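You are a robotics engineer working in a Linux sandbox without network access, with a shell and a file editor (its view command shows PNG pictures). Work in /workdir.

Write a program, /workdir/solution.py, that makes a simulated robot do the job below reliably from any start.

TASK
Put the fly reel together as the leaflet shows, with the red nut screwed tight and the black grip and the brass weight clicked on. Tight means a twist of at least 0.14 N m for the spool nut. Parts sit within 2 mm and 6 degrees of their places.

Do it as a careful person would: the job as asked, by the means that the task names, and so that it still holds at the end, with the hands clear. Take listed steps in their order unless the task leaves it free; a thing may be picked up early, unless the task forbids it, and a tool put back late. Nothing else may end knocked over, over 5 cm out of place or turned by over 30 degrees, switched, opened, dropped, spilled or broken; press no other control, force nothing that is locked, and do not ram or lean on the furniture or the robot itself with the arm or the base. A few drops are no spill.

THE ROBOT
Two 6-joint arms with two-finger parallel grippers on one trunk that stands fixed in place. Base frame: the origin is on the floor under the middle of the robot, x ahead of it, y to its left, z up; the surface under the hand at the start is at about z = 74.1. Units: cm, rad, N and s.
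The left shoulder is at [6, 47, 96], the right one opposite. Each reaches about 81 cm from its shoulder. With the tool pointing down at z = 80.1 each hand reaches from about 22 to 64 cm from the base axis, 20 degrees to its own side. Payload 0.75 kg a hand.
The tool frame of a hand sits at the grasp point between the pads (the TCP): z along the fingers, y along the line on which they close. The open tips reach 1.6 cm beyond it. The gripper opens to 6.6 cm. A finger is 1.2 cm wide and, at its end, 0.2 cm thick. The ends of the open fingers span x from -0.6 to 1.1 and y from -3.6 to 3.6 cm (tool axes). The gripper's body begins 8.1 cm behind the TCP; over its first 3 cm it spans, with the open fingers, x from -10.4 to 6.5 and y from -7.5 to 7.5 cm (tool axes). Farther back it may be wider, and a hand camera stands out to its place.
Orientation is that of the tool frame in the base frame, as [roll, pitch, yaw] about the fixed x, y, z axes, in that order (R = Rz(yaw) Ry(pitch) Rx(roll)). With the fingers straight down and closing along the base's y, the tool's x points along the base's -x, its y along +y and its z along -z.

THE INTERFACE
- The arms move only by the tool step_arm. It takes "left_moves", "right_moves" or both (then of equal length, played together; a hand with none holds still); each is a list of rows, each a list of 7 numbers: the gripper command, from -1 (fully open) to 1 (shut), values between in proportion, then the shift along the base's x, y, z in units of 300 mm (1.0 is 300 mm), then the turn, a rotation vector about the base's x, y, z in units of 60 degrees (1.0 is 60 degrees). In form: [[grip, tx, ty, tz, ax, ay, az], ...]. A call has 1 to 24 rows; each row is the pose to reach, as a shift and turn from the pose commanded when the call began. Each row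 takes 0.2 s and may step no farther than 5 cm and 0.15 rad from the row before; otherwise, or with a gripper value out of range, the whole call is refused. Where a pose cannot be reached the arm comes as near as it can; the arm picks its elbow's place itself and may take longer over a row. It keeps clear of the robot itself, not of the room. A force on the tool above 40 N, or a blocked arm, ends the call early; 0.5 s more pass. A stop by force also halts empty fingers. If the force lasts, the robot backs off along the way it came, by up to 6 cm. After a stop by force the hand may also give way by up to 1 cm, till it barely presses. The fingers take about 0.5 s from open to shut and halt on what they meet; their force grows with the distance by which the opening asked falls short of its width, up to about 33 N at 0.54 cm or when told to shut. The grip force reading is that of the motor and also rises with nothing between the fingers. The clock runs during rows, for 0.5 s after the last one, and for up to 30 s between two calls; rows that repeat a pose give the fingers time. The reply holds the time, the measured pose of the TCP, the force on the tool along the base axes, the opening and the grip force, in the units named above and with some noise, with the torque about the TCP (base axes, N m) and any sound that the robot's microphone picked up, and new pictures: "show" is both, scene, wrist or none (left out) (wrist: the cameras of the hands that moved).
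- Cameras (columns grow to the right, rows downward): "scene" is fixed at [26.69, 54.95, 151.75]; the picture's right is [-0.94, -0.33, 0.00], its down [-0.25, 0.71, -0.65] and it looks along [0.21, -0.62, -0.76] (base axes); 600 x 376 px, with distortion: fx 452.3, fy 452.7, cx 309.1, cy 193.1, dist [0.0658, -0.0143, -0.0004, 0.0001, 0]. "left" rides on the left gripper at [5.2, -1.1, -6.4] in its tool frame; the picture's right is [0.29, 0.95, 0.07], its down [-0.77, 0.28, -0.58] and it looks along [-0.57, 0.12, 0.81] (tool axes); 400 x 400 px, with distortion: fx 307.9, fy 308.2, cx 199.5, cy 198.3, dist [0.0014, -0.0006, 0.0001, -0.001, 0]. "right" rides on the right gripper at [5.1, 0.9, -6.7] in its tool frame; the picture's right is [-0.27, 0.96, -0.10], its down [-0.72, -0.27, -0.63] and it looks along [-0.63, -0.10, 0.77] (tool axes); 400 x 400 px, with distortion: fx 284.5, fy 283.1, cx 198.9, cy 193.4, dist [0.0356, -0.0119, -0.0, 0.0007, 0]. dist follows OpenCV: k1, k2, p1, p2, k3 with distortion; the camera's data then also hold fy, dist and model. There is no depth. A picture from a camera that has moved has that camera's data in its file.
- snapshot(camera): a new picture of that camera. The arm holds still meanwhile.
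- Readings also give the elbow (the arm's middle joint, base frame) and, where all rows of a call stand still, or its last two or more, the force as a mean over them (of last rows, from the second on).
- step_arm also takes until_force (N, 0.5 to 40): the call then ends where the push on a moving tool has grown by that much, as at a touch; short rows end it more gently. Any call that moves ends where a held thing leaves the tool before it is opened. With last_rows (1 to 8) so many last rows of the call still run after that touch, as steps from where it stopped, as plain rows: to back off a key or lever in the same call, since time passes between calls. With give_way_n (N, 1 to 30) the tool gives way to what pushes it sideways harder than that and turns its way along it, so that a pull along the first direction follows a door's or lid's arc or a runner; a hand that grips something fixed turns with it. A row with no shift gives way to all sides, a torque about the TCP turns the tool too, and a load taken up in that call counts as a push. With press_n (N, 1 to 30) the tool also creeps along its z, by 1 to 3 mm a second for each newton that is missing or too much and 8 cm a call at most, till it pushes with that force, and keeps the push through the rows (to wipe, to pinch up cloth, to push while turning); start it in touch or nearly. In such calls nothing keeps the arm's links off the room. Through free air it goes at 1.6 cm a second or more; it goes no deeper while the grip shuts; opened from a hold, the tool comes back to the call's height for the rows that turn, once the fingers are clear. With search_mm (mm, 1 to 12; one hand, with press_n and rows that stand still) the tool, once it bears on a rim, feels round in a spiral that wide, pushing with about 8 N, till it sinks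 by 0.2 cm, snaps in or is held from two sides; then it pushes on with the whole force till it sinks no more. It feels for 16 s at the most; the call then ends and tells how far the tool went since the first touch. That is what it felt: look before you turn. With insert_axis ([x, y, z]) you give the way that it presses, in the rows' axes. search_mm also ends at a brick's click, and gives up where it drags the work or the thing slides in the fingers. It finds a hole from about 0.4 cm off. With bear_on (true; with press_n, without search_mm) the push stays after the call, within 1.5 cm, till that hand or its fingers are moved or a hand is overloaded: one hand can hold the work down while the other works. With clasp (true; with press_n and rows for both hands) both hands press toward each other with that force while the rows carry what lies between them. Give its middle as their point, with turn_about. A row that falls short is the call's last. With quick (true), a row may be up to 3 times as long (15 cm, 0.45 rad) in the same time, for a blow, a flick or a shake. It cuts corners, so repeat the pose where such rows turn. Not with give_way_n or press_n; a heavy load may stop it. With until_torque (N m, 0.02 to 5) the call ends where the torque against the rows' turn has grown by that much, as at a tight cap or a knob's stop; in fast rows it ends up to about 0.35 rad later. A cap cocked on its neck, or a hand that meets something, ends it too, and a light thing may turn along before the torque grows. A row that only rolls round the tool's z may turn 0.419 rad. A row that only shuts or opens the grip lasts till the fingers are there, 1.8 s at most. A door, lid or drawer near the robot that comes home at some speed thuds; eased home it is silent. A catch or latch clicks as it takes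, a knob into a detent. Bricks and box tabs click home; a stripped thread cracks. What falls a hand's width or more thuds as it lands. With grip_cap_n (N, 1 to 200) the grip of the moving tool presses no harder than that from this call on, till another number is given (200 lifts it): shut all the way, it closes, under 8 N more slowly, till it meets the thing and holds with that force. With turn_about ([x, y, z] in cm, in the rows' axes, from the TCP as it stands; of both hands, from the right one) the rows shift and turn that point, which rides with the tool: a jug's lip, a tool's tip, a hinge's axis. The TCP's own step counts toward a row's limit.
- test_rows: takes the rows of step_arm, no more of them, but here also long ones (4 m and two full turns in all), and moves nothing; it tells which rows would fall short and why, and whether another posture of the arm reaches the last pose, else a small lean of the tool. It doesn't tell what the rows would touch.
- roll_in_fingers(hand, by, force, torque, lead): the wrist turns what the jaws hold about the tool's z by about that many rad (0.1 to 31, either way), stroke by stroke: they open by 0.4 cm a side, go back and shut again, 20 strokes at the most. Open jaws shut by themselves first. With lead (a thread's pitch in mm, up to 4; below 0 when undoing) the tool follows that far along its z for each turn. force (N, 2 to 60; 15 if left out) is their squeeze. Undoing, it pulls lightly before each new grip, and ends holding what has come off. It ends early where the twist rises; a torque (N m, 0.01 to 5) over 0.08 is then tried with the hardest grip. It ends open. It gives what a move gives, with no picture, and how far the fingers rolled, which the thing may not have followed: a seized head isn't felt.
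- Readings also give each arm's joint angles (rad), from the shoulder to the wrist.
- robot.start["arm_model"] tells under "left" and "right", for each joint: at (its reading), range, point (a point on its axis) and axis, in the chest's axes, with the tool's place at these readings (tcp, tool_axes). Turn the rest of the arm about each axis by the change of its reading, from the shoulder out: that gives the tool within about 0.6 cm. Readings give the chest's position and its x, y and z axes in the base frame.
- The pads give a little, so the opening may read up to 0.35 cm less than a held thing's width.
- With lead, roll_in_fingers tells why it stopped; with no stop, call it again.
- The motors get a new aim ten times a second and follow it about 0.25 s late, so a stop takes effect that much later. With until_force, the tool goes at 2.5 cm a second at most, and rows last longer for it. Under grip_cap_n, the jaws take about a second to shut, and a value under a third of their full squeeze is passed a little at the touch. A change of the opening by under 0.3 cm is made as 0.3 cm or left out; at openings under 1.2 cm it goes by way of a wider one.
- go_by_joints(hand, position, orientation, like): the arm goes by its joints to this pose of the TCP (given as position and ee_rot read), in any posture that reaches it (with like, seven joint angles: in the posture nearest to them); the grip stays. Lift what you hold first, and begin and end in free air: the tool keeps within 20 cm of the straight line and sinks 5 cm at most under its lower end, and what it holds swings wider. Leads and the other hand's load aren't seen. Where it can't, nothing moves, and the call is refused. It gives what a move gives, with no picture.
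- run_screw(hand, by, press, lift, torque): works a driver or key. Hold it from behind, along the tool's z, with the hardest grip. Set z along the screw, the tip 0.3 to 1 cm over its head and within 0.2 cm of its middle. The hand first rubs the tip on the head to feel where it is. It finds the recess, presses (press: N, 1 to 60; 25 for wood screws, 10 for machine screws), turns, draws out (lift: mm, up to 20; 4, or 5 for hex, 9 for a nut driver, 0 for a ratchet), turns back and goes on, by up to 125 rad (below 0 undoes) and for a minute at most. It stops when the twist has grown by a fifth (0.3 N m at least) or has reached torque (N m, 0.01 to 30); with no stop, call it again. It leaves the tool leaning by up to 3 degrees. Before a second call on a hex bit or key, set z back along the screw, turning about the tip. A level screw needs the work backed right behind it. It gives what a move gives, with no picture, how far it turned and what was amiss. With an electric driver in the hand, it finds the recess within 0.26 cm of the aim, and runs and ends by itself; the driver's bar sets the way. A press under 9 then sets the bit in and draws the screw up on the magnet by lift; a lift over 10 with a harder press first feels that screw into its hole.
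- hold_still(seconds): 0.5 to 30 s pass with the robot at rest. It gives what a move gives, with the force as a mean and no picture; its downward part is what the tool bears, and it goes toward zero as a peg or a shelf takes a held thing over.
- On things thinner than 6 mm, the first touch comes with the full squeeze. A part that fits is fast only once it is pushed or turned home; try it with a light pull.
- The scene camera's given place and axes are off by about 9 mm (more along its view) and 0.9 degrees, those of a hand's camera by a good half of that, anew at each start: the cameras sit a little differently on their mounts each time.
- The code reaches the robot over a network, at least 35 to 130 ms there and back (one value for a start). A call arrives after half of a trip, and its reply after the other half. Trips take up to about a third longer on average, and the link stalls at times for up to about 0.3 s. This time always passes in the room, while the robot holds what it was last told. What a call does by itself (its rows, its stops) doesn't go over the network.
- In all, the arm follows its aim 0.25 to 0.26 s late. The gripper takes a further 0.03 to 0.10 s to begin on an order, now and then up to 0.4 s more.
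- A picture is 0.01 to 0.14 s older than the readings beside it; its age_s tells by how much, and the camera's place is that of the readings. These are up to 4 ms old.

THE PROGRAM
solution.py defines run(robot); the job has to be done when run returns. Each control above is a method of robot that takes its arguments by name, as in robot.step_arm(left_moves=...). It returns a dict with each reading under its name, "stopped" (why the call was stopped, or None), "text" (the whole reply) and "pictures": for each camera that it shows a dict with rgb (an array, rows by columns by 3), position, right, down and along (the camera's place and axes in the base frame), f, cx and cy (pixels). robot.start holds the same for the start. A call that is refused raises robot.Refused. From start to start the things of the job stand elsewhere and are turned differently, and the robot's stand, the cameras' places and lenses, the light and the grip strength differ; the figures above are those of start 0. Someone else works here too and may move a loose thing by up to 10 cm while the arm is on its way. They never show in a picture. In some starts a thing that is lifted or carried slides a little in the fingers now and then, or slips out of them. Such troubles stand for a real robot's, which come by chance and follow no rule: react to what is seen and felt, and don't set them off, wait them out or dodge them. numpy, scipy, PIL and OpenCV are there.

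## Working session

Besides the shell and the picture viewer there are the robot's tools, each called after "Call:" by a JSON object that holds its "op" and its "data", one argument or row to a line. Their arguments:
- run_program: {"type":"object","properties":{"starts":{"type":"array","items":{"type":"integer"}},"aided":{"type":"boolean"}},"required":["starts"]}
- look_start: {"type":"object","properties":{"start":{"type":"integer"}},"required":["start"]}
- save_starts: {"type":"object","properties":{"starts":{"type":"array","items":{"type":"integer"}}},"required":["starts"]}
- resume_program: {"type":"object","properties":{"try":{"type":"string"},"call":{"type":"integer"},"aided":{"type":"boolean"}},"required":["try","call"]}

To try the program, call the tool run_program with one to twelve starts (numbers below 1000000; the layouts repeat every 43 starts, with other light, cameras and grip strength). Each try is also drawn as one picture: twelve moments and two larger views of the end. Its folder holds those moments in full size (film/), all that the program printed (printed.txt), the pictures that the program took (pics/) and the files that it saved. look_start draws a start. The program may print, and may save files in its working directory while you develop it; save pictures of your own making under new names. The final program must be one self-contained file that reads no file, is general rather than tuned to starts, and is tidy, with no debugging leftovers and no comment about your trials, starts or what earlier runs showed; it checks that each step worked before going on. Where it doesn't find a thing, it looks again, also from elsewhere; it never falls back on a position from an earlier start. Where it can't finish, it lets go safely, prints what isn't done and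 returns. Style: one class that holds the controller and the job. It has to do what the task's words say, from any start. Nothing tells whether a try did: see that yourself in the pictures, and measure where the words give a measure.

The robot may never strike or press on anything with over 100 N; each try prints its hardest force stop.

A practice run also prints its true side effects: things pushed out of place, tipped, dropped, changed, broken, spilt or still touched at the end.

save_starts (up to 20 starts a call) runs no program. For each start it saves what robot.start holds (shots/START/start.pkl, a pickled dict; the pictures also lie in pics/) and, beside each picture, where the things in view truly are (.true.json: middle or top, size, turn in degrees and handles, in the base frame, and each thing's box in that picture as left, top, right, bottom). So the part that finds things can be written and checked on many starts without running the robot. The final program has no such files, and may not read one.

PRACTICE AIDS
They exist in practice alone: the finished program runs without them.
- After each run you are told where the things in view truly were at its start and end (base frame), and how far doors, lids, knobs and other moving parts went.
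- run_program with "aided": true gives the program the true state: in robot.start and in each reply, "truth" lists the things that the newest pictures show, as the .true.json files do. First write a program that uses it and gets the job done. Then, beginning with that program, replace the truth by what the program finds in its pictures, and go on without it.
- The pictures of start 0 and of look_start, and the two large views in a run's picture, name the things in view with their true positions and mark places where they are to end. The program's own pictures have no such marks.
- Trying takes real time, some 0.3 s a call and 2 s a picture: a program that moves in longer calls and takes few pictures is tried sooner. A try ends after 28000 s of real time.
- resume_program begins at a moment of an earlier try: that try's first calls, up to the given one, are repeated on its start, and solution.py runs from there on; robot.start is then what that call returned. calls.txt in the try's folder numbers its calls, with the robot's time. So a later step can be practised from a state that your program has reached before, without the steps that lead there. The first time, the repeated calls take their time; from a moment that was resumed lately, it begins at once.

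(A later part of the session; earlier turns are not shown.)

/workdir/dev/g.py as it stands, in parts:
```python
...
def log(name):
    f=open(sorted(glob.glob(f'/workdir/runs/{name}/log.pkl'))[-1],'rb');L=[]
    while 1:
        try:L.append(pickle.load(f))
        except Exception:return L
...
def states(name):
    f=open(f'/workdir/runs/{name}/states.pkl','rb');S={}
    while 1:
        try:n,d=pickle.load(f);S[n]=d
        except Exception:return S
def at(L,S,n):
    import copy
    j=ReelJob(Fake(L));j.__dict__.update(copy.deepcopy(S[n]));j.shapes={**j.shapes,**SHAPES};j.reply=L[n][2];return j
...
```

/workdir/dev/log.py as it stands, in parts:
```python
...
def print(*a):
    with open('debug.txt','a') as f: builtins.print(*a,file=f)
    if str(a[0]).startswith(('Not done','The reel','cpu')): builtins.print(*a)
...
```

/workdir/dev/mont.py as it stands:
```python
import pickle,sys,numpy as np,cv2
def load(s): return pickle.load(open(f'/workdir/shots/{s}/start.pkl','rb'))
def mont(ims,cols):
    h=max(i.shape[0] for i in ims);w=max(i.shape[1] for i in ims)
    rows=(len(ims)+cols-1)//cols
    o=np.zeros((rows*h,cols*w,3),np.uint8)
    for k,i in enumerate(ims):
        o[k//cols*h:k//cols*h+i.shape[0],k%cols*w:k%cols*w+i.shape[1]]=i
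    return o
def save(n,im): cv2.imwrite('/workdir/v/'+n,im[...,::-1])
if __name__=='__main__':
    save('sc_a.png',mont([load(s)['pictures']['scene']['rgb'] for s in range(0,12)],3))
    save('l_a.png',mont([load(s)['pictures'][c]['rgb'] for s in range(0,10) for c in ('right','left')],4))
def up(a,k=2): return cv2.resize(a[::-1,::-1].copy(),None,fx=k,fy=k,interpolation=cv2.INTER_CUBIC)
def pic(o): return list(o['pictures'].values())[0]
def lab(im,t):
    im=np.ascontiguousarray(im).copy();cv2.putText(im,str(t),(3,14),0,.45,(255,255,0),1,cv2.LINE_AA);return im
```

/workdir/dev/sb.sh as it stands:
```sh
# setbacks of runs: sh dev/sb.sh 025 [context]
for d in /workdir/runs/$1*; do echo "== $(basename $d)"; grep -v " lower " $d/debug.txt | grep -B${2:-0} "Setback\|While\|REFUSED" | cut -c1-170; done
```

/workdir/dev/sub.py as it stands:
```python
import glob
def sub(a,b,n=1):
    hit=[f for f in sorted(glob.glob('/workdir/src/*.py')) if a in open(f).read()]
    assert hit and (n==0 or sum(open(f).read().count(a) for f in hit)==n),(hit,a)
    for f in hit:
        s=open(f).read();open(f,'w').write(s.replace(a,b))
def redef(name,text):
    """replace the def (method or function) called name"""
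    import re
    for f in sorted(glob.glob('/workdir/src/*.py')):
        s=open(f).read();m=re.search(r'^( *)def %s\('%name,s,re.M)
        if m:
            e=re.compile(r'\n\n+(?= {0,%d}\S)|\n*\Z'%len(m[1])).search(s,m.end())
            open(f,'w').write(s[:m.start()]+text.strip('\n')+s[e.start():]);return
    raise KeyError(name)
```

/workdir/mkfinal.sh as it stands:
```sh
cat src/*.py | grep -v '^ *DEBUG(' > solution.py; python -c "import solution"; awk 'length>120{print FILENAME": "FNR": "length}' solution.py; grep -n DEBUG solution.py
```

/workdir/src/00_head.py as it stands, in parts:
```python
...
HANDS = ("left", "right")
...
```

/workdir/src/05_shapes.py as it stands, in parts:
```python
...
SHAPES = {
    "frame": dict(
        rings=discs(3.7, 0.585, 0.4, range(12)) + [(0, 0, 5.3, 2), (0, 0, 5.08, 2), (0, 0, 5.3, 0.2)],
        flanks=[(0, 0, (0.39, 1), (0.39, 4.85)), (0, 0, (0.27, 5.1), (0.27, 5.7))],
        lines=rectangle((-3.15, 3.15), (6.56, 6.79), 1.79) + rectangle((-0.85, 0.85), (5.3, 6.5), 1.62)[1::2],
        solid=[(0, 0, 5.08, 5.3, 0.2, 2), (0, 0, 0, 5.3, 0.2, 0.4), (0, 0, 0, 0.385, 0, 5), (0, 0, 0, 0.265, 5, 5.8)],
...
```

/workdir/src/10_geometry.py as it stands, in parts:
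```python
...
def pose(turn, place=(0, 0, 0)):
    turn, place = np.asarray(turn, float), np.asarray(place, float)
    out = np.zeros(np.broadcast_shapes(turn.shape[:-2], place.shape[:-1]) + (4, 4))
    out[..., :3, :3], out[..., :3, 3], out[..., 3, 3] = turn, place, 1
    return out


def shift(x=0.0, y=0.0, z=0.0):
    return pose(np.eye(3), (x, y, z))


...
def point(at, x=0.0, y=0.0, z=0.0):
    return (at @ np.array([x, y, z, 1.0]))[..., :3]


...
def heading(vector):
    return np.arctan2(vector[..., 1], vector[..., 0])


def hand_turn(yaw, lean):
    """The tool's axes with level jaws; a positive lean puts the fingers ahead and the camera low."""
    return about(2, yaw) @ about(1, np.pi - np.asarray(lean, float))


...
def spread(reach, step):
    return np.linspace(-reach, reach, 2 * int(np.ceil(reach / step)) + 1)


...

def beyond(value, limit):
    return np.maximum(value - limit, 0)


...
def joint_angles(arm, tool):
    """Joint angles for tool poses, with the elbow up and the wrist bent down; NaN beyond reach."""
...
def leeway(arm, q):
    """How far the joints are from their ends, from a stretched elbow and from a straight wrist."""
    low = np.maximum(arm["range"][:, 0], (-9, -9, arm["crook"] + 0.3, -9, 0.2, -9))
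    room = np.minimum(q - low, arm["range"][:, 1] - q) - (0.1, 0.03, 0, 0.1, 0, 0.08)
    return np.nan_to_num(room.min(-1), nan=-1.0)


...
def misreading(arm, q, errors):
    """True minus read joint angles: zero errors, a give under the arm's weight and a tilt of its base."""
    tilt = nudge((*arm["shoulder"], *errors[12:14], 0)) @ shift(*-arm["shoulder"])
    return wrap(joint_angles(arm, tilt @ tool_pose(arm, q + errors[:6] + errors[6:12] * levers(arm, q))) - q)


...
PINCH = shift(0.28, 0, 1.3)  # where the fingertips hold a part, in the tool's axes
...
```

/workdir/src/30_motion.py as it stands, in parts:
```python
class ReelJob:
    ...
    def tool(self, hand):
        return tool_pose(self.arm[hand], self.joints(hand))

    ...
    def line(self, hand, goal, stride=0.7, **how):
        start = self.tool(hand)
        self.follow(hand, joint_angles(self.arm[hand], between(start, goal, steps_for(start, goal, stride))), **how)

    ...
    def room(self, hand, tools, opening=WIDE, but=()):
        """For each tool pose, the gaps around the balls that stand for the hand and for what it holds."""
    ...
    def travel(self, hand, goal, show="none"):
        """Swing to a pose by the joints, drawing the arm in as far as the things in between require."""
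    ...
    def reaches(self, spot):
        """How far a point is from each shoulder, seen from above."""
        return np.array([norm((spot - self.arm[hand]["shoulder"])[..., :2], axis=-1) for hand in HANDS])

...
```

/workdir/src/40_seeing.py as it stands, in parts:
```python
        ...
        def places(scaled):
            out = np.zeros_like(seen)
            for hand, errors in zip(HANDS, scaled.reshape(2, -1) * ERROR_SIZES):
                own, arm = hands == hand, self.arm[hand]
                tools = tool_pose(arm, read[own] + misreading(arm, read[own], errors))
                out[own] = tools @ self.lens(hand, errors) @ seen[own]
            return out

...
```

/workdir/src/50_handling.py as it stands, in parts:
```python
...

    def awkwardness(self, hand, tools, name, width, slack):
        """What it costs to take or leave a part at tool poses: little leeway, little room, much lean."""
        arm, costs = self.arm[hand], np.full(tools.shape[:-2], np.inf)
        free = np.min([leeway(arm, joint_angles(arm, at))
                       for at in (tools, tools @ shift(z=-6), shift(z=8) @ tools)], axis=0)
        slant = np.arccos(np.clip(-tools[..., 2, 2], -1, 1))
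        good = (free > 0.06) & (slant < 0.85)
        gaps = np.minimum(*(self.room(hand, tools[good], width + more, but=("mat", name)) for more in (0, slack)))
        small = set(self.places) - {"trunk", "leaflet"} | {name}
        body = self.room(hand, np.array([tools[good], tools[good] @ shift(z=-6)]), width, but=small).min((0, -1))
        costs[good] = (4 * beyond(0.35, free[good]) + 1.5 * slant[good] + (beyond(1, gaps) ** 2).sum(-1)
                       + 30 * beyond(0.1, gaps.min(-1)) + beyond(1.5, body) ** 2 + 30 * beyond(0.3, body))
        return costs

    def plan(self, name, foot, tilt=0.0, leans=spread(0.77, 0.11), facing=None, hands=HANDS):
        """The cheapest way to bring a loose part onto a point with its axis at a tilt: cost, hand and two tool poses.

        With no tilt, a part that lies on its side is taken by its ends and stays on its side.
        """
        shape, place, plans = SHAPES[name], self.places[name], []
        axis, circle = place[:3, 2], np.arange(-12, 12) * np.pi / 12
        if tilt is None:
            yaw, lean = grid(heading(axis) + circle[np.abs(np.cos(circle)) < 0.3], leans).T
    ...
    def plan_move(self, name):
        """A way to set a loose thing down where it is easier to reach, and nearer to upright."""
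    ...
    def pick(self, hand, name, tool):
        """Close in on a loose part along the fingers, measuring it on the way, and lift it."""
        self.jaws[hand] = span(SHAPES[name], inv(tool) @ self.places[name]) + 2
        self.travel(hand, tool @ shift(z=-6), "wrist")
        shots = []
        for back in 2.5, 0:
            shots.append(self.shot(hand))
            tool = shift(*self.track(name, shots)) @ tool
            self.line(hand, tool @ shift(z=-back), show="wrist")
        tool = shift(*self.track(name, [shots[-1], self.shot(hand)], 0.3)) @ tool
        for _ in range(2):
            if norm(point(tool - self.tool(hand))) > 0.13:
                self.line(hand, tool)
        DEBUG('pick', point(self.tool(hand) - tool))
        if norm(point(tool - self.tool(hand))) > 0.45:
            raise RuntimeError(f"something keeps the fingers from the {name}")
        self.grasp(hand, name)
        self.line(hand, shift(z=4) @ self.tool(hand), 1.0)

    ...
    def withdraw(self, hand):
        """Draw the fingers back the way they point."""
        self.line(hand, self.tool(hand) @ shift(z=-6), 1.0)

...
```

Call:
{"op": "run_program", "data": {
  "starts": [887,877,924,325,870,899,873,925,862,910],
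  "aided": true
}}

```text
start 887: the program ran to its end; ended at 1123 s after 563 calls; force stops 0; side effects: none; picture: runs/041_start887/film.png
truly, at the start (base frame, cm): reel frame middle [49.3, 1.9, 78.1], turned -96.0 degrees; cork washer middle [44.8, 23.9, 76.9], turned 68.0 degrees; click gear middle [51.4, 22.9, 77.0], turned 69.0 degrees; ball bearing middle [61.0, 3.7, 75.8], turned -28.0 degrees; line spool middle [49.3, -17.9, 77.3], turned 54.0 degrees; spool nut middle [36.3, 11.3, 75.9], turned -79.0 degrees; crank grip middle [35.7, -19.4, 76.1], turned -146.0 degrees; counterweight middle [66.3, -9.1, 75.5], turned -103.0 degrees; rubber work mat middle [48.0, 2.0, 75.1], turned -96.0 degrees; washer rest middle [51.1, 23.4, 76.0], turned 86.0 degrees
truly, at the end (base frame, cm): reel frame middle [40.1, -9.6, 78.1], turned -108.0 degrees; line spool middle [39.3, -9.4, 78.7], turned -108.0 degrees; spool nut middle [39.3, -9.4, 81.0], turned 26.0 degrees; crank grip middle [38.2, -12.8, 80.4], turned 151.0 degrees; washer rest middle [51.1, 23.4, 76.0], turned 86.0 degrees
The reel is put together.
cpu 125 calls 563

start 877: the program ran to its end; ended at 772 s after 342 calls; force stops 0; side effects: none; picture: runs/041_start877/film.png
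truly, at the start (base frame, cm): reel frame middle [51.9, -0.3, 77.3], turned -79.0 degrees; cork washer middle [54.4, 19.9, 76.0], turned 87.0 degrees; click gear middle [48.6, 16.9, 76.1], turned 115.0 degrees; ball bearing middle [60.6, 3.2, 74.9], turned 140.0 degrees; line spool middle [58.9, -14.3, 76.4], turned -79.0 degrees; spool nut middle [63.5, -1.0, 75.0], turned 113.0 degrees; crank grip middle [36.3, -2.2, 74.9], turned -110.0 degrees; counterweight middle [63.7, -19.3, 74.9], turned -99.0 degrees; washer rest middle [48.6, 16.9, 75.1], turned -65.0 degrees; rubber work mat middle [50.7, -0.6, 74.2], turned -79.0 degrees
truly, at the end (base frame, cm): reel frame middle [48.3, -22.5, 77.3], turned -83.0 degrees; cork washer middle [47.6, -22.7, 74.9], turned 13.0 degrees; click gear middle [47.6, -22.6, 75.4], turned 24.0 degrees; ball bearing middle [47.6, -22.6, 76.2], turned 146.0 degrees; line spool middle [47.6, -22.7, 77.8], turned -83.0 degrees; spool nut middle [63.5, -1.0, 75.0], turned 113.0 degrees; crank grip middle [36.3, -2.2, 74.9], turned -110.0 degrees; counterweight middle [63.7, -19.3, 74.9], turned -99.0 degrees; washer rest middle [48.6, 16.9, 75.1], turned -65.0 degrees
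Not done: nut, grip, weight
cpu 81 calls 342

start 924: the program ran to its end; ended at 979 s after 487 calls; force stops 0; side effects: none; picture: runs/041_start924/film.png
truly, at the start (base frame, cm): reel frame middle [39.8, -10.2, 76.9], turned -87.0 degrees; cork washer middle [32.0, 10.5, 75.7], turned -100.0 degrees; click gear middle [38.0, 9.8, 75.8], turned 115.0 degrees; ball bearing middle [27.0, 13.2, 74.6], turned 147.0 degrees; line spool middle [47.3, -26.7, 76.1], turned 177.0 degrees; spool nut middle [24.1, -44.0, 74.4], turned -80.0 degrees; crank grip middle [35.7, -29.0, 74.9], turned -134.0 degrees; counterweight middle [41.7, -40.4, 74.3], turned -174.0 degrees; washer rest middle [38.5, 9.9, 74.8], turned 85.0 degrees; rubber work mat middle [38.5, -10.3, 73.9], turned -87.0 degrees; fly reel leaflet middle [69.8, -12.0, 87.0], turned -81.0 degrees
truly, at the end (base frame, cm): reel frame middle [31.5, -1.6, 76.9], turned -93.0 degrees; cork washer middle [30.8, -1.6, 74.6], turned -106.0 degrees; click gear middle [30.8, -1.6, 75.1], turned 109.0 degrees; ball bearing middle [30.8, -1.6, 75.9], turned 153.0 degrees; line spool middle [30.8, -1.6, 77.5], turned -92.0 degrees; spool nut middle [30.8, -1.6, 79.8], turned 179.0 degrees; crank grip middle [30.7, -5.2, 79.2], turned -98.0 degrees; counterweight middle [31.0, 2.0, 78.4], turned -113.0 degrees; washer rest middle [38.5, 9.9, 74.8], turned 85.0 degrees; rubber work mat middle [38.5, -10.3, 73.9], turned -87.0 degrees
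The reel is put together.
cpu 97 calls 487

start 325: the program ran to its end; ended at 1170 s after 574 calls; force stops 0; side effects: none; picture: runs/041_start325/film.png
truly, at the start (base frame, cm): reel frame middle [34.7, -8.0, 77.0], turned -103.0 degrees; cork washer middle [32.7, 10.2, 75.8], turned -95.0 degrees; click gear middle [39.6, 9.2, 75.8], turned 82.0 degrees; ball bearing middle [31.7, 19.6, 74.7], turned -116.0 degrees; line spool middle [33.7, -26.1, 76.2], turned -85.0 degrees; spool nut middle [19.1, -23.3, 74.8], turned 114.0 degrees; crank grip middle [41.6, -25.5, 74.9], turned 154.0 degrees; counterweight middle [22.4, -11.8, 74.7], turned -81.0 degrees; fly reel leaflet middle [64.3, -22.3, 87.0], turned -103.0 degrees; washer rest middle [39.1, 9.2, 74.8], turned 85.0 degrees; rubber work mat middle [33.4, -7.7, 73.9], turned -103.0 degrees
truly, at the end (base frame, cm): reel frame middle [34.2, -9.5, 77.0], turned -122.0 degrees; cork washer middle [33.6, -9.2, 74.7], turned -175.0 degrees; click gear middle [33.5, -9.1, 75.1], turned 17.0 degrees; ball bearing middle [33.5, -9.1, 76.0], turned -131.0 degrees; line spool middle [33.6, -9.2, 77.5], turned -122.0 degrees; spool nut middle [33.5, -9.1, 79.8], turned -107.0 degrees; crank grip middle [31.7, -12.2, 79.2], turned -52.0 degrees; counterweight middle [35.5, -6.1, 78.5], turned -31.0 degrees; fly reel leaflet middle [64.3, -22.3, 87.0], turned -103.0 degrees; washer rest middle [39.1, 9.2, 74.8], turned 85.0 degrees; rubber work mat middle [33.4, -7.7, 73.9], turned -103.0 degrees
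The reel is put together.
cpu 146 calls 574

start 870: the program ran to its end; ended at 1074 s after 527 calls; force stops 0; side effects: none; picture: runs/041_start870/film.png
truly, at the start (base frame, cm): reel frame middle [26.4, -23.5, 76.5], turned -93.0 degrees; cork washer middle [25.1, 20.9, 75.3], turned -79.0 degrees; click gear middle [31.6, 20.7, 75.3], turned 83.0 degrees; ball bearing middle [36.3, 29.1, 74.2], turned 40.0 degrees; line spool middle [35.5, -12.0, 75.7], turned -90.0 degrees; spool nut middle [31.8, 14.7, 74.3], turned -137.0 degrees; crank grip middle [21.8, 3.4, 74.4], turned -79.0 degrees; counterweight middle [40.5, -0.1, 74.2], turned 5.0 degrees; rubber work mat middle [30.0, 2.9, 73.4], turned -90.0 degrees; washer rest middle [31.4, 20.6, 74.3], turned 90.0 degrees; fly reel leaflet middle [61.5, -12.9, 86.5], turned -110.0 degrees
truly, at the end (base frame, cm): reel frame middle [32.3, 2.7, 76.5], turned -99.0 degrees; line spool middle [31.6, 2.8, 77.0], turned -99.0 degrees; spool nut middle [31.6, 2.8, 79.3], turned 5.0 degrees; crank grip middle [31.0, -0.7, 78.8], turned 69.0 degrees; counterweight middle [32.1, 6.4, 77.9], turned -68.0 degrees; washer rest middle [31.4, 20.6, 74.3], turned 90.0 degrees; fly reel leaflet middle [61.5, -12.9, 86.5], turned -110.0 degrees
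The reel is put together.
cpu 136 calls 527

start 899: the program ran to its end; ended at 1191 s after 569 calls; force stops 0; side effects: none; picture: runs/041_start899/film.png
truly, at the start (base frame, cm): reel frame middle [34.4, -10.2, 76.3], turned -90.0 degrees; cork washer middle [26.7, 8.9, 75.1], turned 85.0 degrees; click gear middle [33.2, 8.8, 75.1], turned -80.0 degrees; ball bearing middle [34.5, 4.7, 74.0], turned 176.0 degrees; line spool middle [39.3, -32.2, 75.5], turned 173.0 degrees; spool nut middle [23.3, -10.8, 74.1], turned -152.0 degrees; crank grip middle [44.9, -4.3, 74.2], turned -128.0 degrees; counterweight middle [52.0, -19.9, 73.7], turned 16.0 degrees; washer rest middle [33.2, 8.8, 74.1], turned 90.0 degrees; rubber work mat middle [33.1, -10.2, 73.2], turned -90.0 degrees; fly reel leaflet middle [66.2, -11.4, 86.4], turned -101.0 degrees
truly, at the end (base frame, cm): reel frame middle [34.5, -9.7, 76.3], turned -99.0 degrees; cork washer middle [33.7, -9.7, 74.0], turned -179.0 degrees; click gear middle [33.7, -9.6, 74.4], turned -139.0 degrees; ball bearing middle [33.7, -9.6, 75.3], turned 159.0 degrees; line spool middle [33.7, -9.6, 76.9], turned -98.0 degrees; spool nut middle [33.7, -9.6, 79.1], turned -52.0 degrees; crank grip middle [33.2, -13.2, 78.6], turned 132.0 degrees; counterweight middle [34.2, -6.1, 77.7], turned -16.0 degrees; washer rest middle [33.2, 8.8, 74.1], turned 90.0 degrees; rubber work mat middle [33.2, -10.2, 73.2], turned -90.0 degrees
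The reel is put together.
cpu 138 calls 569

start 873: the program ran to its end; ended at 1102 s after 567 calls; force stops 0; side effects: none; picture: runs/041_start873/film.png
truly, at the start (base frame, cm): reel frame middle [50.8, -1.6, 76.5], turned -83.0 degrees; cork washer middle [55.0, 20.4, 75.3], turned -79.0 degrees; click gear middle [49.2, 16.5, 75.4], turned -73.0 degrees; ball bearing middle [38.0, 23.6, 74.2], turned 125.0 degrees; line spool middle [57.2, -22.1, 75.7], turned -144.0 degrees; spool nut middle [40.5, -26.4, 74.3], turned -97.0 degrees; crank grip middle [40.0, -3.4, 74.4], turned -40.0 degrees; counterweight middle [49.3, -18.3, 74.2], turned -129.0 degrees; washer rest middle [49.1, 16.8, 74.4], turned -60.0 degrees; rubber work mat middle [49.6, -1.8, 73.5], turned -83.0 degrees
truly, at the end (base frame, cm): reel frame middle [43.3, -13.2, 76.5], turned -84.0 degrees; line spool middle [42.6, -13.2, 77.1], turned -84.0 degrees; spool nut middle [42.5, -13.2, 79.4], turned 66.0 degrees; crank grip middle [42.9, -16.8, 78.8], turned -136.0 degrees; counterweight middle [42.2, -9.6, 78.0], turned -123.0 degrees; washer rest middle [49.1, 16.8, 74.4], turned -60.0 degrees
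The reel is put together.
cpu 108 calls 567

start 925: the program ran to its end; ended at 1101 s after 533 calls; force stops 0; side effects: none; picture: runs/041_start925/film.png
truly, at the start (base frame, cm): reel frame middle [47.6, 3.2, 77.4], turned -88.0 degrees; cork washer middle [41.5, 23.9, 76.2], turned 87.0 degrees; click gear middle [47.5, 21.8, 76.2], turned 66.0 degrees; ball bearing middle [29.9, 3.0, 74.8], turned 176.0 degrees; line spool middle [51.6, -17.8, 76.6], turned 139.0 degrees; spool nut middle [51.9, 12.3, 75.2], turned -148.0 degrees; crank grip middle [51.2, -28.3, 75.0], turned -106.0 degrees; counterweight middle [61.6, 1.9, 74.8], turned 170.0 degrees; washer rest middle [47.5, 21.8, 75.2], turned 69.0 degrees; rubber work mat middle [46.4, 3.2, 74.3], turned -88.0 degrees
truly, at the end (base frame, cm): reel frame middle [39.2, 7.3, 77.4], turned -95.0 degrees; line spool middle [38.5, 7.4, 77.9], turned -98.0 degrees; spool nut middle [38.4, 7.4, 80.2], turned -157.0 degrees; crank grip middle [38.0, 3.8, 79.6], turned -107.0 degrees; counterweight middle [61.6, 1.9, 74.8], turned 170.0 degrees; washer rest middle [47.5, 21.8, 75.2], turned 69.0 degrees
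Not done: weight
cpu 118 calls 533

start 862: the program ran to its end; ended at 1108 s after 550 calls; force stops 0; side effects: none; picture: runs/041_start862/film.png
truly, at the start (base frame, cm): reel frame middle [46.8, 6.1, 77.9], turned -83.0 degrees; cork washer middle [50.4, 27.2, 76.7], turned 111.0 degrees; click gear middle [44.1, 25.1, 76.7], turned 121.0 degrees; ball bearing middle [28.7, 5.8, 75.3], turned -2.0 degrees; line spool middle [52.6, -18.8, 77.1], turned 3.0 degrees; spool nut middle [56.5, 2.0, 75.7], turned 103.0 degrees; crank grip middle [36.2, -9.0, 75.8], turned 17.0 degrees; counterweight middle [50.9, -7.2, 75.6], turned 30.0 degrees; rubber work mat middle [45.6, 5.9, 74.8], turned -83.0 degrees; washer rest middle [44.3, 24.9, 75.7], turned -69.0 degrees
truly, at the end (base frame, cm): reel frame middle [39.7, 8.2, 77.9], turned -100.0 degrees; line spool middle [39.0, 8.3, 78.4], turned -100.0 degrees; spool nut middle [39.0, 8.3, 80.7], turned -55.0 degrees; crank grip middle [38.4, 4.8, 80.1], turned -57.0 degrees; counterweight middle [39.7, 11.9, 79.3], turned 69.0 degrees; washer rest middle [44.3, 24.9, 75.7], turned -69.0 degrees; rubber work mat middle [45.6, 5.9, 74.8], turned -83.0 degrees
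The reel is put together.
cpu 110 calls 550

start 910: the program ran to its end; ended at 641 s after 285 calls; force stops 0; side effects: none; picture: runs/041_start910/film.png
truly, at the start (base frame, cm): reel frame middle [43.4, 6.6, 76.4], turned -78.0 degrees; cork washer middle [32.1, 21.9, 75.1], turned -88.0 degrees; click gear middle [38.4, 22.5, 75.2], turned -73.0 degrees; ball bearing middle [34.4, 15.2, 74.0], turned -155.0 degrees; line spool middle [52.2, -14.8, 75.5], turned 93.0 degrees; spool nut middle [61.8, -2.2, 73.8], turned 176.0 degrees; crank grip middle [29.5, 13.2, 74.3], turned -7.0 degrees; counterweight middle [29.1, -9.5, 73.7], turned -177.0 degrees; washer rest middle [38.6, 22.1, 74.2], turned 92.0 degrees; rubber work mat middle [42.2, 6.4, 73.3], turned -78.0 degrees
truly, at the end (base frame, cm): reel frame middle [36.8, 5.4, 76.4], turned -79.0 degrees; cork washer middle [36.1, 5.2, 74.0], turned -92.0 degrees; click gear middle [36.1, 5.2, 74.5], turned -74.0 degrees; ball bearing middle [36.1, 5.3, 75.3], turned -165.0 degrees; line spool middle [36.1, 5.3, 76.9], turned -79.0 degrees; spool nut middle [61.8, -2.2, 73.8], turned 176.0 degrees; crank grip middle [29.5, 12.9, 74.3], turned -83.0 degrees; counterweight middle [29.1, -9.5, 73.7], turned -177.0 degrees; washer rest middle [38.6, 22.1, 74.2], turned 92.0 degrees; rubber work mat middle [42.2, 6.4, 73.3], turned -78.0 degrees
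Not done: nut, grip, weight
cpu 71 calls 285
```

```bash
cd /workdir && sh mkfinal.sh; for s in 877 925 910; do echo == $s; grep -n -E "Setback|move |plan |locate|=====" runs/041_start$s/debug.txt | tail -22 | cut -c1-200; done; echo == 887;  grep -n -E "Setback|move |plan |locate|=====" runs/041_start887/debug.txt | cut -c1-200; sh dev/sb.sh 041 | cut -c1-300
```

```text
== 877
242:302 move nut inf left [62.67 -1.33 75.81] [ 0.7   0.   -0.72] [43.15 -7.56 75.76] [-0.7  -0.   -0.72]
243:Setback: no hand can get at the nut.
245:309 locate nut 0.61 | TRUE nut [ 0.28 -0.3  -0.11] tilt 0/0
246:309 plan nut inf left [63.5  -1.3  76.35] [ 0.  0. -1.] [ 48.19 -22.94  81.85] [ 0.  0. -1.]
247:309 move nut inf left [62.67 -1.3  75.79] [ 0.7   0.   -0.72] [43.15 -7.56 75.76] [-0.7  -0.   -0.72]
248:Setback: no hand can get at the nut.
250:316 locate nut 0.60 | TRUE nut [ 0.27 -0.32 -0.06] tilt 0/0
251:316 plan nut inf left [63.49 -1.32 76.41] [-0. -0. -1.] [ 48.15 -22.94  81.9 ] [ 0.  0. -1.]
252:316 move nut inf left [62.67 -1.32 75.84] [ 0.7   0.   -0.72] [43.15 -7.56 75.76] [-0.7  -0.   -0.72]
253:Setback: no hand can get at the nut.
255:323 locate nut 0.60 | TRUE nut [ 0.31 -0.31 -0.1 ] tilt 0/0
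256:323 plan nut inf left [63.54 -1.31 76.36] [-0. -0. -1.] [ 48.15 -22.96  81.92] [ 0.  0. -1.]
257:323 move nut inf left [62.71 -1.31 75.8 ] [ 0.69  0.   -0.72] [43.15 -7.56 75.76] [-0.7  -0.   -0.72]
258:Setback: no hand can get at the nut.
260:330 locate nut 0.61 | TRUE nut [ 0.28 -0.32 -0.13] tilt 0/0
261:330 plan nut inf left [63.49 -1.32 76.33] [ 0.01  0.   -1.  ] [ 48.15 -22.95  81.95] [ 0.  0. -1.]
262:330 move nut inf left [62.67 -1.32 75.76] [ 0.7   0.   -0.71] [43.15 -7.56 75.76] [-0.7  -0.   -0.72]
263:Setback: no hand can get at the nut.
265:337 locate nut 0.66 | TRUE nut [ 0.28 -0.3  -0.13] tilt 0/0
266:337 plan nut inf left [63.5  -1.3  76.33] [-0. -0. -1.] [ 48.2  -22.94  81.88] [ 0.  0. -1.]
267:337 move nut inf left [62.67 -1.3  75.77] [ 0.7   0.   -0.72] [43.15 -7.56 75.76] [-0.7  -0.   -0.72]
268:Setback: no hand can get at the nut.
== 925
387:495 move weight inf left [60.43  2.01 75.45] [ 0.68  0.   -0.73] [45.12 15.24 75.86] [-0.7  -0.   -0.72]
388:Setback: no hand can get at the weight.
390:502 locate weight 0.83 | TRUE weight [-0.08  0.12 -0.16] tilt 1/0
391:502 plan weight inf left [61.25  2.02 76.05] [-0.01 -0.   -1.  ] [39.19 11.11 80.79] [ 0.  0. -1.]
392:502 move weight inf left [60.42  2.02 75.49] [ 0.69  0.   -0.72] [45.12 15.24 75.86] [-0.7  -0.   -0.72]
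393:Setback: no hand can get at the weight.
395:509 locate weight 0.82 | TRUE weight [-0.05  0.1  -0.2 ] tilt 1/0
396:509 plan weight inf left [61.29  2.   76.01] [-0.01 -0.   -1.  ] [39.16 11.1  80.74] [ 0.  0. -1.]
397:509 move weight inf left [60.45  2.   75.46] [ 0.69  0.   -0.73] [45.12 15.24 75.86] [-0.7  -0.   -0.72]
398:Setback: no hand can get at the weight.
400:515 locate weight 0.78 | TRUE weight [-0.05  0.11 -0.2 ] tilt 1/0
401:515 plan weight inf left [61.28  2.01 76.  ] [-0.01 -0.   -1.  ] [39.16 11.12 80.77] [ 0.  0. -1.]
402:515 move weight inf left [60.45  2.01 75.44] [ 0.69  0.   -0.72] [45.12 15.24 75.86] [-0.7  -0.   -0.72]
403:Setback: no hand can get at the weight.
405:523 locate weight 0.78 | TRUE weight [-0.07  0.12 -0.18] tilt 1/0
406:523 plan weight inf left [61.26  2.02 76.03] [-0.01 -0.   -1.  ] [39.16 11.11 80.75] [ 0.  0. -1.]
407:523 move weight inf left [60.43  2.02 75.47] [ 0.69  0.   -0.72] [45.12 15.24 75.86] [-0.7  -0.   -0.72]
408:Setback: no hand can get at the weight.
410:529 locate weight 0.82 | TRUE weight [-0.05  0.1  -0.19] tilt 0/0
411:529 plan weight inf left [61.28  2.   76.01] [-0.01 -0.   -1.  ] [39.15 11.12 80.74] [ 0.  0. -1.]
412:529 move weight inf left [60.45  2.   75.46] [ 0.69  0.   -0.72] [45.12 15.24 75.86] [-0.7  -0.   -0.72]
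413:Setback: no hand can get at the weight.
== 910
197:245 move nut inf left [60.7  -2.44 74.68] [ 0.7   0.   -0.72] [48.03 13.27 75.01] [-0.7  -0.   -0.72]
198:Setback: no hand can get at the nut.
200:252 locate nut 0.68 | TRUE nut [ 0.   -0.25 -0.06] tilt 0/0
201:252 plan nut inf left [61.52 -2.45 75.2 ] [ 0.  0. -1.] [36.43  5.25 81.06] [ 0.  0. -1.]
202:252 move nut inf left [60.69 -2.45 74.63] [ 0.7   0.   -0.72] [48.03 13.27 75.01] [-0.7  -0.   -0.72]
203:Setback: no hand can get at the nut.
205:258 locate nut 0.68 | TRUE nut [ 0.02 -0.22 -0.05] tilt 0/0
206:258 plan nut inf left [61.54 -2.42 75.21] [ 0.  0. -1.] [36.44  5.23 81.01] [ 0.  0. -1.]
207:258 move nut inf left [60.71 -2.42 74.64] [ 0.7   0.   -0.72] [48.03 13.27 75.01] [-0.7  -0.   -0.72]
208:Setback: no hand can get at the nut.
210:266 locate nut 0.64 | TRUE nut [ 0.01 -0.28 -0.01] tilt 0/0
211:266 plan nut inf left [61.54 -2.48 75.25] [-0. -0. -1.] [36.43  5.23 81.06] [ 0.  0. -1.]
212:266 move nut inf left [60.71 -2.48 74.69] [ 0.69  0.   -0.72] [48.03 13.27 75.01] [-0.7  -0.   -0.72]
213:Setback: no hand can get at the nut.
215:273 locate nut 0.62 | TRUE nut [ 0.01 -0.26 -0.07] tilt 0/0
216:273 plan nut inf left [61.52 -2.46 75.19] [ 0.01  0.   -1.  ] [36.44  5.24 81.03] [ 0.  0. -1.]
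217:273 move nut inf left [60.7  -2.46 74.62] [ 0.7   0.   -0.71] [48.03 13.27 75.01] [-0.7  -0.   -0.72]
218:Setback: no hand can get at the nut.
220:281 locate nut 0.65 | TRUE nut [ 0.01 -0.25  0.  ] tilt 0/0
221:281 plan nut inf left [61.54 -2.45 75.26] [-0. -0. -1.] [36.42  5.24 81.  ] [ 0.  0. -1.]
222:281 move nut inf left [60.71 -2.45 74.7 ] [ 0.69  0.   -0.72] [48.03 13.27 75.01] [-0.7  -0.   -0.72]
223:Setback: no hand can get at the nut.
== 887
40:45 ===== washer t 127.10 cpu 36.68
42:45 move frame 4.22 left [48.2   2.05 80.05] [ 0.21 -0.37 -0.9 ] [39.74 -7.15 80.33] [ 0.21 -0.37 -0.9 ]
55:66 locate washer 0.83 | TRUE washer [-0.12 -0.2  -0.3 ] tilt 0/0
56:66 plan washer 5.96 left [44.54 23.66 77.87] [ 0.31  0.08 -0.95] [39.92 -7.36 77.26] [ 0.16 -0.28 -0.95]
87:99 ===== gear t 231.30 cpu 43.63
88:101 locate gear 0.80 | TRUE gear [-0.06 -0.17 -0.39] tilt 0/0
89:101 plan gear 6.43 left [51.18 22.73 77.86] [ 0.33  0.   -0.95] [39.92 -7.34 77.69] [ 0.16 -0.28 -0.95]
118:132 ===== bearing t 282.30 cpu 46.20
119:134 locate bearing 0.75 | TRUE bearing [-0.22 -0.32 -0.42] tilt 0/0
120:134 plan bearing inf left [60.5   3.38 76.73] [ 0.  0. -1.] [40.26 -7.55 78.64] [ 0.  0. -1.]
121:134 move bearing 9.92 left [60.37  3.79 76.63] [ 0.44 -0.44 -0.79] [ 35.61 -14.62  77.  ] [ 0.43 -0.43 -0.79]
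134:154 locate bearing 0.73 | TRUE bearing [-0.31 -0.05 -0.27] tilt 0/0
135:154 plan bearing 5.14 right [ 36.26 -15.41  76.89] [ 0.   -0.01 -1.  ] [40.06 -7.82 78.64] [ 0. -0. -1.]
173:202 ===== spool t 420.10 cpu 53.34
174:204 locate spool 0.82 | TRUE spool [-0.31 -0.16 -0.29] tilt 0/0 dyaw -1
175:204 plan spool 0.17 right [ 49.13 -17.82  79.21] [ 0.  0. -1.] [39.75 -7.94 81.04] [ 0. -0. -1.]
202:238 ===== nut t 484.30 cpu 59.37
203:241 locate nut 0.55 | TRUE nut [-0.13 -0.13 -0.21] tilt 0/0
204:241 plan nut inf left [35.9  10.97 77.16] [-0.01 -0.   -1.  ] [40.06 -7.51 82.57] [ 0.  0. -1.]
205:241 move nut 3.58 right [36.   10.31 76.99] [ 0.08  0.31 -0.95] [ 44.67 -17.69  77.13] [ 0.08  0.31 -0.95]
218:262 locate nut 0.55 | TRUE nut [-0.31 -0.21 -0.42] tilt 0/0
219:262 plan nut 0.02 right [ 45.09 -16.63  76.94] [ 0.  0. -1.] [39.78 -7.23 82.57] [ 0.  0. -1.]
351:431 ===== grip t 836.80 cpu 74.66
352:434 locate grip 0.73 | TRUE grip [-0.4  -0.1  -0.21] tilt 86/85
353:434 plan grip inf left [ 36.66 -18.05  75.65] [-0.81 -0.59 -0.07] [ 37.75 -12.87  82.56] [-0. -0. -1.]
354:434 move grip 7.76 right [ 35.75 -18.72  77.15] [ 0.06  0.04 -1.  ] [ 37.16 -20.67  77.27] [ 0. -0. -1.]
368:455 locate grip 0.57 | TRUE grip [-0.38 -0.02 -0.21] tilt 86/85
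369:455 plan grip inf left [ 38.08 -21.17  75.64] [-0.8   0.59 -0.07] [ 37.75 -12.54  82.56] [-0.  0. -1.]
370:455 move grip 2.32 right [ 37.89 -21.03  76.61] [-0.54  0.4  -0.74] [ 36.   -18.69  78.24] [ 0.56 -0.41 -0.72]
383:473 locate grip 0.56 | TRUE grip [-0.36 -0.07 -0.36] tilt 1/0
384:473 plan grip 0.78 right [ 36.79 -19.11  78.17] [ 0.01  0.   -1.  ] [ 38.17 -12.51  82.56] [ 0.  0. -1.]
407:497 ===== weight t 992.80 cpu 115.38
408:500 locate weight 0.79 | TRUE weight [-0.22 -0.31 -0.46] tilt 1/0
409:500 plan weight inf left [65.81 -9.41 76.44] [-0. -0. -1.] [40.64 -6.04 81.29] [ 0.  0. -1.]
410:500 move weight 4.44 right [ 65.3  -10.19  75.87] [ 0.5   0.5  -0.71] [ 50.41 -19.76  76.58] [ 0.18  0.67 -0.72]
424:522 locate weight 0.84 | TRUE weight [-0.34 -0.21 -0.45] tilt 1/0
425:522 plan weight 1.87 right [ 50.6  -18.34  76.75] [-0.01  0.   -1.  ] [40.36 -5.76 81.29] [ 0.  0. -1.]
446:546 ===== true_up t 1081.30 cpu 120.52
== 041_start325
== 041_start862
== 041_start870
== 041_start873
== 041_start877
Setback: the left arm stopped (stopped in row 5 (left hand): the held thing left the tool; the commanded pose is now the measured one).
--
Setback: no hand can get at the nut.
--
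Setback: no hand can get at the nut.
--
Setback: no hand can get at the nut.
--
Setback: no hand can get at the nut.
--
Setback: no hand can get at the nut.
--
Setback: no hand can get at the nut.
== 041_start887
== 041_start899
== 041_start910
Setback: no hand can get at the nut.
--
Setback: no hand can get at the nut.
--
Setback: no hand can get at the nut.
--
Setback: no hand can get at the nut.
--
Setback: no hand can get at the nut.
--
Setback: no hand can get at the nut.
== 041_start924
== 041_start925
Setback: no hand can get at the weight.
--
Setback: no hand can get at the weight.
--
Setback: no hand can get at the weight.
--
Setback: no hand can get at the weight.
--
Setback: no hand can get at the weight.
--
Setback: no hand can get at the weight.
```

```bash
cd /workdir/dev && cat > u1.py <<'EOF'
from g import *
for R,n,name in (('041_start877',302,'nut'),('041_start925',495,'weight'),('041_start910',245,'nut'),('041_start887',500,'weight')):
    L=log(R);S=states(R);n=max(k for k in S if k<=n);j=at(L,S,n);j.setbacks=0
    P=j.places[name];print(R,point(P),j.reaches(point(P)),j.level,'leaflet' in j.places and point(j.places['leaflet']))
    hand=HANDS[j.reaches(point(P)).argmin()];arm=j.arm[hand];print({k:v for k,v in arm.items() if k!='range'})
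    yaw=heading(point(P)-arm['shoulder'])
    for lean in np.arange(.44,1.3,.11):
        T=pose(hand_turn(yaw,lean),point(P,z=SHAPES[name]['hold']))@inv(PINCH)
        print('%.2f'%lean,joint_angles(arm,T),np.array([leeway(arm,joint_angles(arm,a)) for a in (T,T@shift(z=-6),shift(z=8)@T)]),'room %.2f'%j.room(hand,T,SHAPES[name]['width']+2,but=('mat',name)).min(),'mat %.2f'%j.room(hand,T,SHAPES[name]['width']+2,but=(name,'leaflet')).min())
print(arm['range'])
EOF
python u1.py
```

```text
041_start877 [63.92 -1.33 73.98] [75.45 73.77] 74.22944001655885 [70.31  7.05 74.16]
{'shoulder': array([  5.99, -47.  ,  96.01]), 'upper': np.float64(30.583284650279147), 'crook': np.float64(0.1961330388852232), 'fore': np.float64(30.002379905600826), 'hand': np.float64(19.972105547487974)}
0.44 [0.67  nan  nan  nan  nan  nan] [-1. -1. -1.] room 5.42 mat 0.21
0.55 [0.67  nan  nan  nan  nan  nan] [-1.    0.01 -1.  ] room 5.46 mat 0.20
0.66 [0.67  nan  nan  nan  nan  nan] [-1.    0.16 -1.  ] room 5.46 mat 0.18
0.77 [ 0.67  1.28  0.59  0.    0.51 -0.  ] [-0.09  0.14  0.07] room 5.47 mat 0.17
0.88 [ 0.67  1.21  0.78  0.    0.27 -0.  ] [-0.02 -0.09  0.14] room 5.48 mat -0.15
0.99 [ 0.67  1.19  0.9   0.    0.06 -0.  ] [-0.14 -0.19 -0.03] room 5.50 mat -1.23
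1.10 [ 0.67  1.19  0.97  3.14  0.12 -3.14] [-0.19 -0.19 -0.19] room 4.07 mat -2.32
1.21 [ 0.67  1.21  1.01  3.14  0.3  -3.14] [-0.19 -0.19 -0.19] room 1.96 mat -3.39
041_start925 [61.27  2.03 74.36] [71.26 73.87] 74.37916244074361 [65.67 -2.63 74.42]
{'shoulder': array([ 6.01, 47.01, 96.01]), 'upper': np.float64(30.586626162425958), 'crook': np.float64(0.19592727750076466), 'fore': np.float64(30.0085087933406), 'hand': np.float64(19.98211450272468)}
0.44 [-0.68   nan   nan   nan   nan   nan] [-1.   -0.02 -1.  ] room 3.13 mat 0.18
0.55 [-0.68  1.35  0.34 -0.    0.9   0.  ] [-0.15  0.19 -1.  ] room 3.13 mat 0.16
0.66 [-0.68  1.19  0.72 -0.    0.58  0.  ] [0.01 0.27 0.14] room 3.14 mat 0.15
0.77 [-0.68  1.12  0.9  -0.    0.35  0.  ] [0.07 0.05 0.22] room 3.15 mat 0.14
0.88 [-0.68  1.1   1.02 -0.    0.14  0.  ] [-0.06 -0.17  0.07] room 3.16 mat 0.13
0.99 [-0.68  1.09  1.11 -3.14  0.05  3.14] [-0.19 -0.19 -0.13] room 3.01 mat -0.99
1.10 [-0.68  1.1   1.17 -3.14  0.23  3.14] [-0.19 -0.19 -0.19] room 3.02 mat -2.30
1.21 [-0.68  1.13  1.2  -3.14  0.4   3.14] [-0.19 -0.19 -0.19] room 2.92 mat -3.60
041_start910 [61.72 -2.5  73.39] [74.53 71.32] 73.38533077516442 [65.07  5.22 73.47]
{'shoulder': array([  5.99, -47.01,  96.01]), 'upper': np.float64(30.585946119092018), 'crook': np.float64(0.1958386833872851), 'fore': np.float64(30.00071165822571), 'hand': np.float64(19.972526129661215)}
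0.44 [0.67  nan  nan  nan  nan  nan] [-1.   -0.03 -1.  ] room 2.25 mat 0.35
0.55 [ 0.67  1.39  0.27  0.    0.92 -0.  ] [-0.22  0.17 -1.  ] room 2.26 mat 0.33
0.66 [ 0.67  1.21  0.7   0.    0.58 -0.  ] [-0.02  0.25  0.13] room 2.27 mat 0.32
0.77 [ 0.67  1.15  0.88  0.    0.34 -0.  ] [0.05 0.04 0.2 ] room 2.29 mat 0.31
0.88 [ 0.67  1.12  1.01  0.    0.14 -0.  ] [-0.06 -0.18  0.06] room 2.30 mat 0.31
0.99 [ 0.67  1.11  1.09  3.14  0.05 -3.14] [-0.19 -0.19 -0.14] room 2.33 mat -0.82
1.10 [ 0.67  1.12  1.15  3.14  0.23 -3.14] [-0.19 -0.19 -0.19] room 2.35 mat -2.00
1.21 [ 0.67  1.15  1.18  3.14  0.4  -3.14] [-0.19 -0.19 -0.19] room 2.38 mat -3.18
041_start887 [66.32 -9.56 74.66] [82.68 70.98] 74.85144372478176 [71.99  1.44 75.12]
{'shoulder': array([  6.02, -46.99,  95.99]), 'upper': np.float64(30.581973448422193), 'crook': np.float64(0.195870617325574), 'fore': np.float64(30.004328021137223), 'hand': np.float64(19.972165631197832)}
0.44 [0.56  nan  nan  nan  nan  nan] [-1.    0.03 -1.  ] room 4.45 mat -0.25
0.55 [ 0.56  1.29  0.44 -0.    0.86  0.  ] [-0.1   0.21 -0.13] room 4.51 mat -0.26
0.66 [ 0.56  1.16  0.75 -0.    0.57  0.  ] [0.03 0.27 0.16] room 4.52 mat -0.28
0.77 [ 0.56  1.11  0.92 -0.    0.34  0.  ] [0.09 0.05 0.24] room 4.53 mat -0.29
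0.88 [ 0.56  1.08  1.05 -0.    0.14  0.  ] [-0.06 -0.17  0.07] room 4.54 mat -0.29
0.99 [ 0.56  1.07  1.13 -3.14  0.05  3.14] [-0.19 -0.19 -0.13] room 4.55 mat -0.94
1.10 [ 0.56  1.09  1.19 -3.14  0.23  3.14] [-0.19 -0.19 -0.19] room 4.56 mat -2.15
1.21 [ 0.56  1.11  1.22 -3.14  0.4   3.14] [-0.19 -0.19 -0.19] room 4.58 mat -3.36
[[-3.05  3.05]
 [-1.82  1.22]
 [ 0.03  3.11]
 [-3.05  3.05]
 [-1.83  2.2 ]
 [-3.05  3.05]]
```

```bash
cd /workdir && ls shots | wc -l && cat > dev/u2.py <<'EOF'
import glob,json,numpy as np,pickle
rows=[]
for d in glob.glob('/workdir/shots/*'):
    T={}
    for f in glob.glob(d+'/**/*.true.json',recursive=True):
        J=json.load(open(f));J=J if isinstance(J,list) else J.get('things')
        for t in J:T[t['name']]=t
    s=int(d.split('/')[-1])
    for k,t in T.items():
        if k in('fly reel leaflet','rubber work mat','washer rest'):continue
        c=np.array(t['centre']);r=min(np.hypot(c[0]-6,c[1]-y) for y in(47,-47))
        rows.append((r,s,s%43,k,c,t.get('tilt')))
rows.sort(key=lambda r:-r[0])
print(len({r[1] for r in rows}))
for r in rows[:22]:print('%.1f'%r[0],*r[1:])
EOF
python dev/u2.py
```

```text
128
128
73.6 877 17 spool nut [63.5 -1.  75. ] 0
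73.6 920 17 spool nut [63.5 -1.  75.4] 0
71.6 925 22 counterweight [61.6  1.9 74.8] 0
71.6 910 7 spool nut [61.8 -2.2 73.8] 0
71.2 887 27 counterweight [66.3 -9.1 75.5] 0
71.2 930 27 counterweight [66.3 -9.1 75.5] 0
70.5 27 27 counterweight [61.7 -3.8 74.9] 0
70.0 887 27 ball bearing [61.   3.7 75.8] 0
70.0 930 27 ball bearing [61.   3.7 75.8] 0
70.0 877 17 ball bearing [60.6  3.2 74.9] 0
70.0 920 17 ball bearing [60.6  3.2 75.3] 0
69.5 14 14 ball bearing [63.9  8.5 75.1] 0
69.5 917 14 ball bearing [63.9  8.5 74.8] 0
69.5 874 14 ball bearing [63.9  8.5 74.5] 0
68.8 38 38 spool nut [ 65.4 -12.3  75.9] 0
67.7 869 9 counterweight [57.4 -2.9 74.6] 0
67.7 9 9 counterweight [57.4 -2.9 74.8] 0
67.7 912 9 counterweight [57.4 -2.9 74.9] 0
67.6 905 2 spool nut [56.5  2.  74.8] 0
67.6 862 2 spool nut [56.5  2.  75.7] 0
67.5 941 38 spool nut [60.5 -7.2 75.1] 0
67.5 885 25 ball bearing [57.5  3.4 74.9] 0
```

```bash
cd /workdir/dev && grep -n "z=-6" ../src/*.py && python - <<'EOF'
from sub import *
sub('''def beyond(value, limit):''','''def drawn_back(tool):
    """A tool pose back along the fingers and a little up, clear of what they held."""
    return shift(z=2) @ tool @ shift(z=-4)


def beyond(value, limit):''')
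redef('awkwardness','''
    def awkwardness(self, hand, tools, name, width, slack):
        """What it costs to take or leave a part at tool poses: little leeway, little room, much lean."""
        arm, costs = self.arm[hand], np.full(tools.shape[:-2], np.inf)
        free = leeway(arm, joint_angles(arm, np.array([tools, drawn_back(tools), shift(z=8) @ tools]))).min(0)
        slant = np.arccos(np.clip(-tools[..., 2, 2], -1, 1))
        good = (free > -0.05) & (slant < 0.89)
        tools, free, slant = tools[good], free[good], slant[good]
        gaps = np.minimum(*(self.room(hand, tools, width + more, but=("mat", name)) for more in (0, slack)))
        small = set(self.places) - {"trunk", "leaflet"} | {name}
        body = self.room(hand, np.array([tools, drawn_back(tools)]), width, but=small).min((0, -1))
        strain = 15 * ((free < 0.06) | (slant > 0.85)) + 100 * beyond(0.06, free)
        costs[good] = (4 * beyond(0.35, free) + 1.5 * slant + strain + (beyond(1, gaps) ** 2).sum(-1)
                       + 30 * beyond(0.1, gaps.min(-1)) + beyond(1.5, body) ** 2 + 30 * beyond(0.3, body))
        return costs
''')
sub('leans=spread(0.77, 0.11)','leans=np.arange(-7, 9) * 0.11')
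sub('self.travel(hand, tool @ shift(z=-6), "wrist")','self.travel(hand, drawn_back(tool), "wrist")')
sub('''        """Draw the fingers back the way they point."""
        self.line(hand, self.tool(hand) @ shift(z=-6), 1.0)''','''        self.line(hand, drawn_back(self.tool(hand)), 1.0)''')
EOF
cat > u3.py <<'EOF'
from g import *
for R,n,name in (('041_start877',302,'nut'),('041_start877',337,'nut'),('041_start925',495,'weight'),('041_start910',245,'nut'),('041_start887',500,'weight'),('041_start887',134,'bearing')):
    L=log(R);S=states(R);n=max(k for k in S if k<=n);j=at(L,S,n);j.setbacks=0
    c,h,a,b=j.plan_move(name);arm=j.arm[h];q=joint_angles(arm,a)
    print(R,'%.1f'%c,h,point(a),a[:3,2],q,'read',q-misreading(arm,q,j.errors[h]),point(b),joint_angles(arm,b))
EOF
python u3.py; grep -h "short by" ../runs/0[23]*/debug.txt | cut -c1-260 | head -8
```

```text
../src/50_handling.py:11:                       for at in (tools, tools @ shift(z=-6), shift(z=8) @ tools)], axis=0)
../src/50_handling.py:16:        body = self.room(hand, np.array([tools[good], tools[good] @ shift(z=-6)]), width, but=small).min((0, -1))
../src/50_handling.py:115:        self.travel(hand, tool @ shift(z=-6), "wrist")
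../src/50_handling.py:162:        self.line(hand, self.tool(hand) @ shift(z=-6), 1.0)
041_start877 44.3 right [63.34 -1.91 75.88] [ 0.55  0.55 -0.64] [ 0.63  1.22  0.76  0.4   0.3  -0.48] read [ 0.61  1.22  0.77  0.47  0.31 -0.55] [ 43.9  -11.14  76.06] [ 1.01  0.77  1.76 -1.53  0.71  2.31]
041_start877 43.1 right [63.19 -1.9  76.07] [ 0.55  0.55 -0.64] [ 0.64  1.21  0.78  0.4   0.3  -0.48] read [ 0.61  1.2   0.79  0.48  0.3  -0.56] [ 43.9  -11.14  76.06] [ 1.01  0.77  1.76 -1.53  0.71  2.31]
041_start925 4.8 left [60.49  2.81 75.8 ] [ 0.49 -0.49 -0.72] [-0.66  1.12  0.92 -0.27  0.34 -2.79] read [-0.64  1.12  0.92 -0.32  0.36 -2.8 ] [43.73 16.31 75.86] [-0.47  0.66  1.95 -1.64  0.55 -0.81]
041_start910 27.8 right [60.94 -3.28 74.99] [ 0.49  0.49 -0.72] [0.64 1.14 0.9  0.29 0.35 2.77] read [0.67 1.15 0.9  0.23 0.33 2.78] [34.58 -5.73 75.07] [0.71 0.76 1.76 1.3  0.71 0.95]
041_start887 4.4 right [65.71 -9.9  76.49] [ 0.6   0.35 -0.72] [ 0.56  1.11  0.92 -0.08  0.34  0.11] read [ 0.58  1.1   0.92 -0.12  0.32  0.1 ] [ 50.52 -19.37  76.97] [ 0.33  0.72  1.73  1.31  0.64 -2.07]
041_start887 10.0 left [60.42  3.7  77.1 ] [ 0.44 -0.44 -0.79] [-0.65  1.11  0.85 -0.17  0.53  0.25] read [-0.64  1.1   0.84 -0.18  0.55  0.25] [ 35.61 -14.62  77.  ] [-1.19  1.09  0.88  0.45  0.6  -0.71]
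   # 452 ["left hand out of reach, approached as far as the arm can: row 16 (row 16: the arm would meet the robot's body; short by 0.6 cm and 0.105 rad)"]
   # 402 ["right hand out of reach, approached as far as the arm can: row 1 (row 1: the arm would meet the robot's body; short by 1.9 cm and 0.035 rad)"]
   # 415 ["right hand out of reach, approached as far as the arm can: row 6 (row 6: the arm would meet the robot's body; short by 0.5 cm and 0.07 rad)"]
   # 428 ["right hand out of reach, approached as far as the arm can: row 2 (row 2: the arm would meet the robot's body; short by 0.3 cm and 0.052 rad)"]
   # 439 ["right hand out of reach, approached as far as the arm can: row 13 (row 13: the arm would meet the robot's body; short by 0.6 cm and 0.07 rad)"]
```

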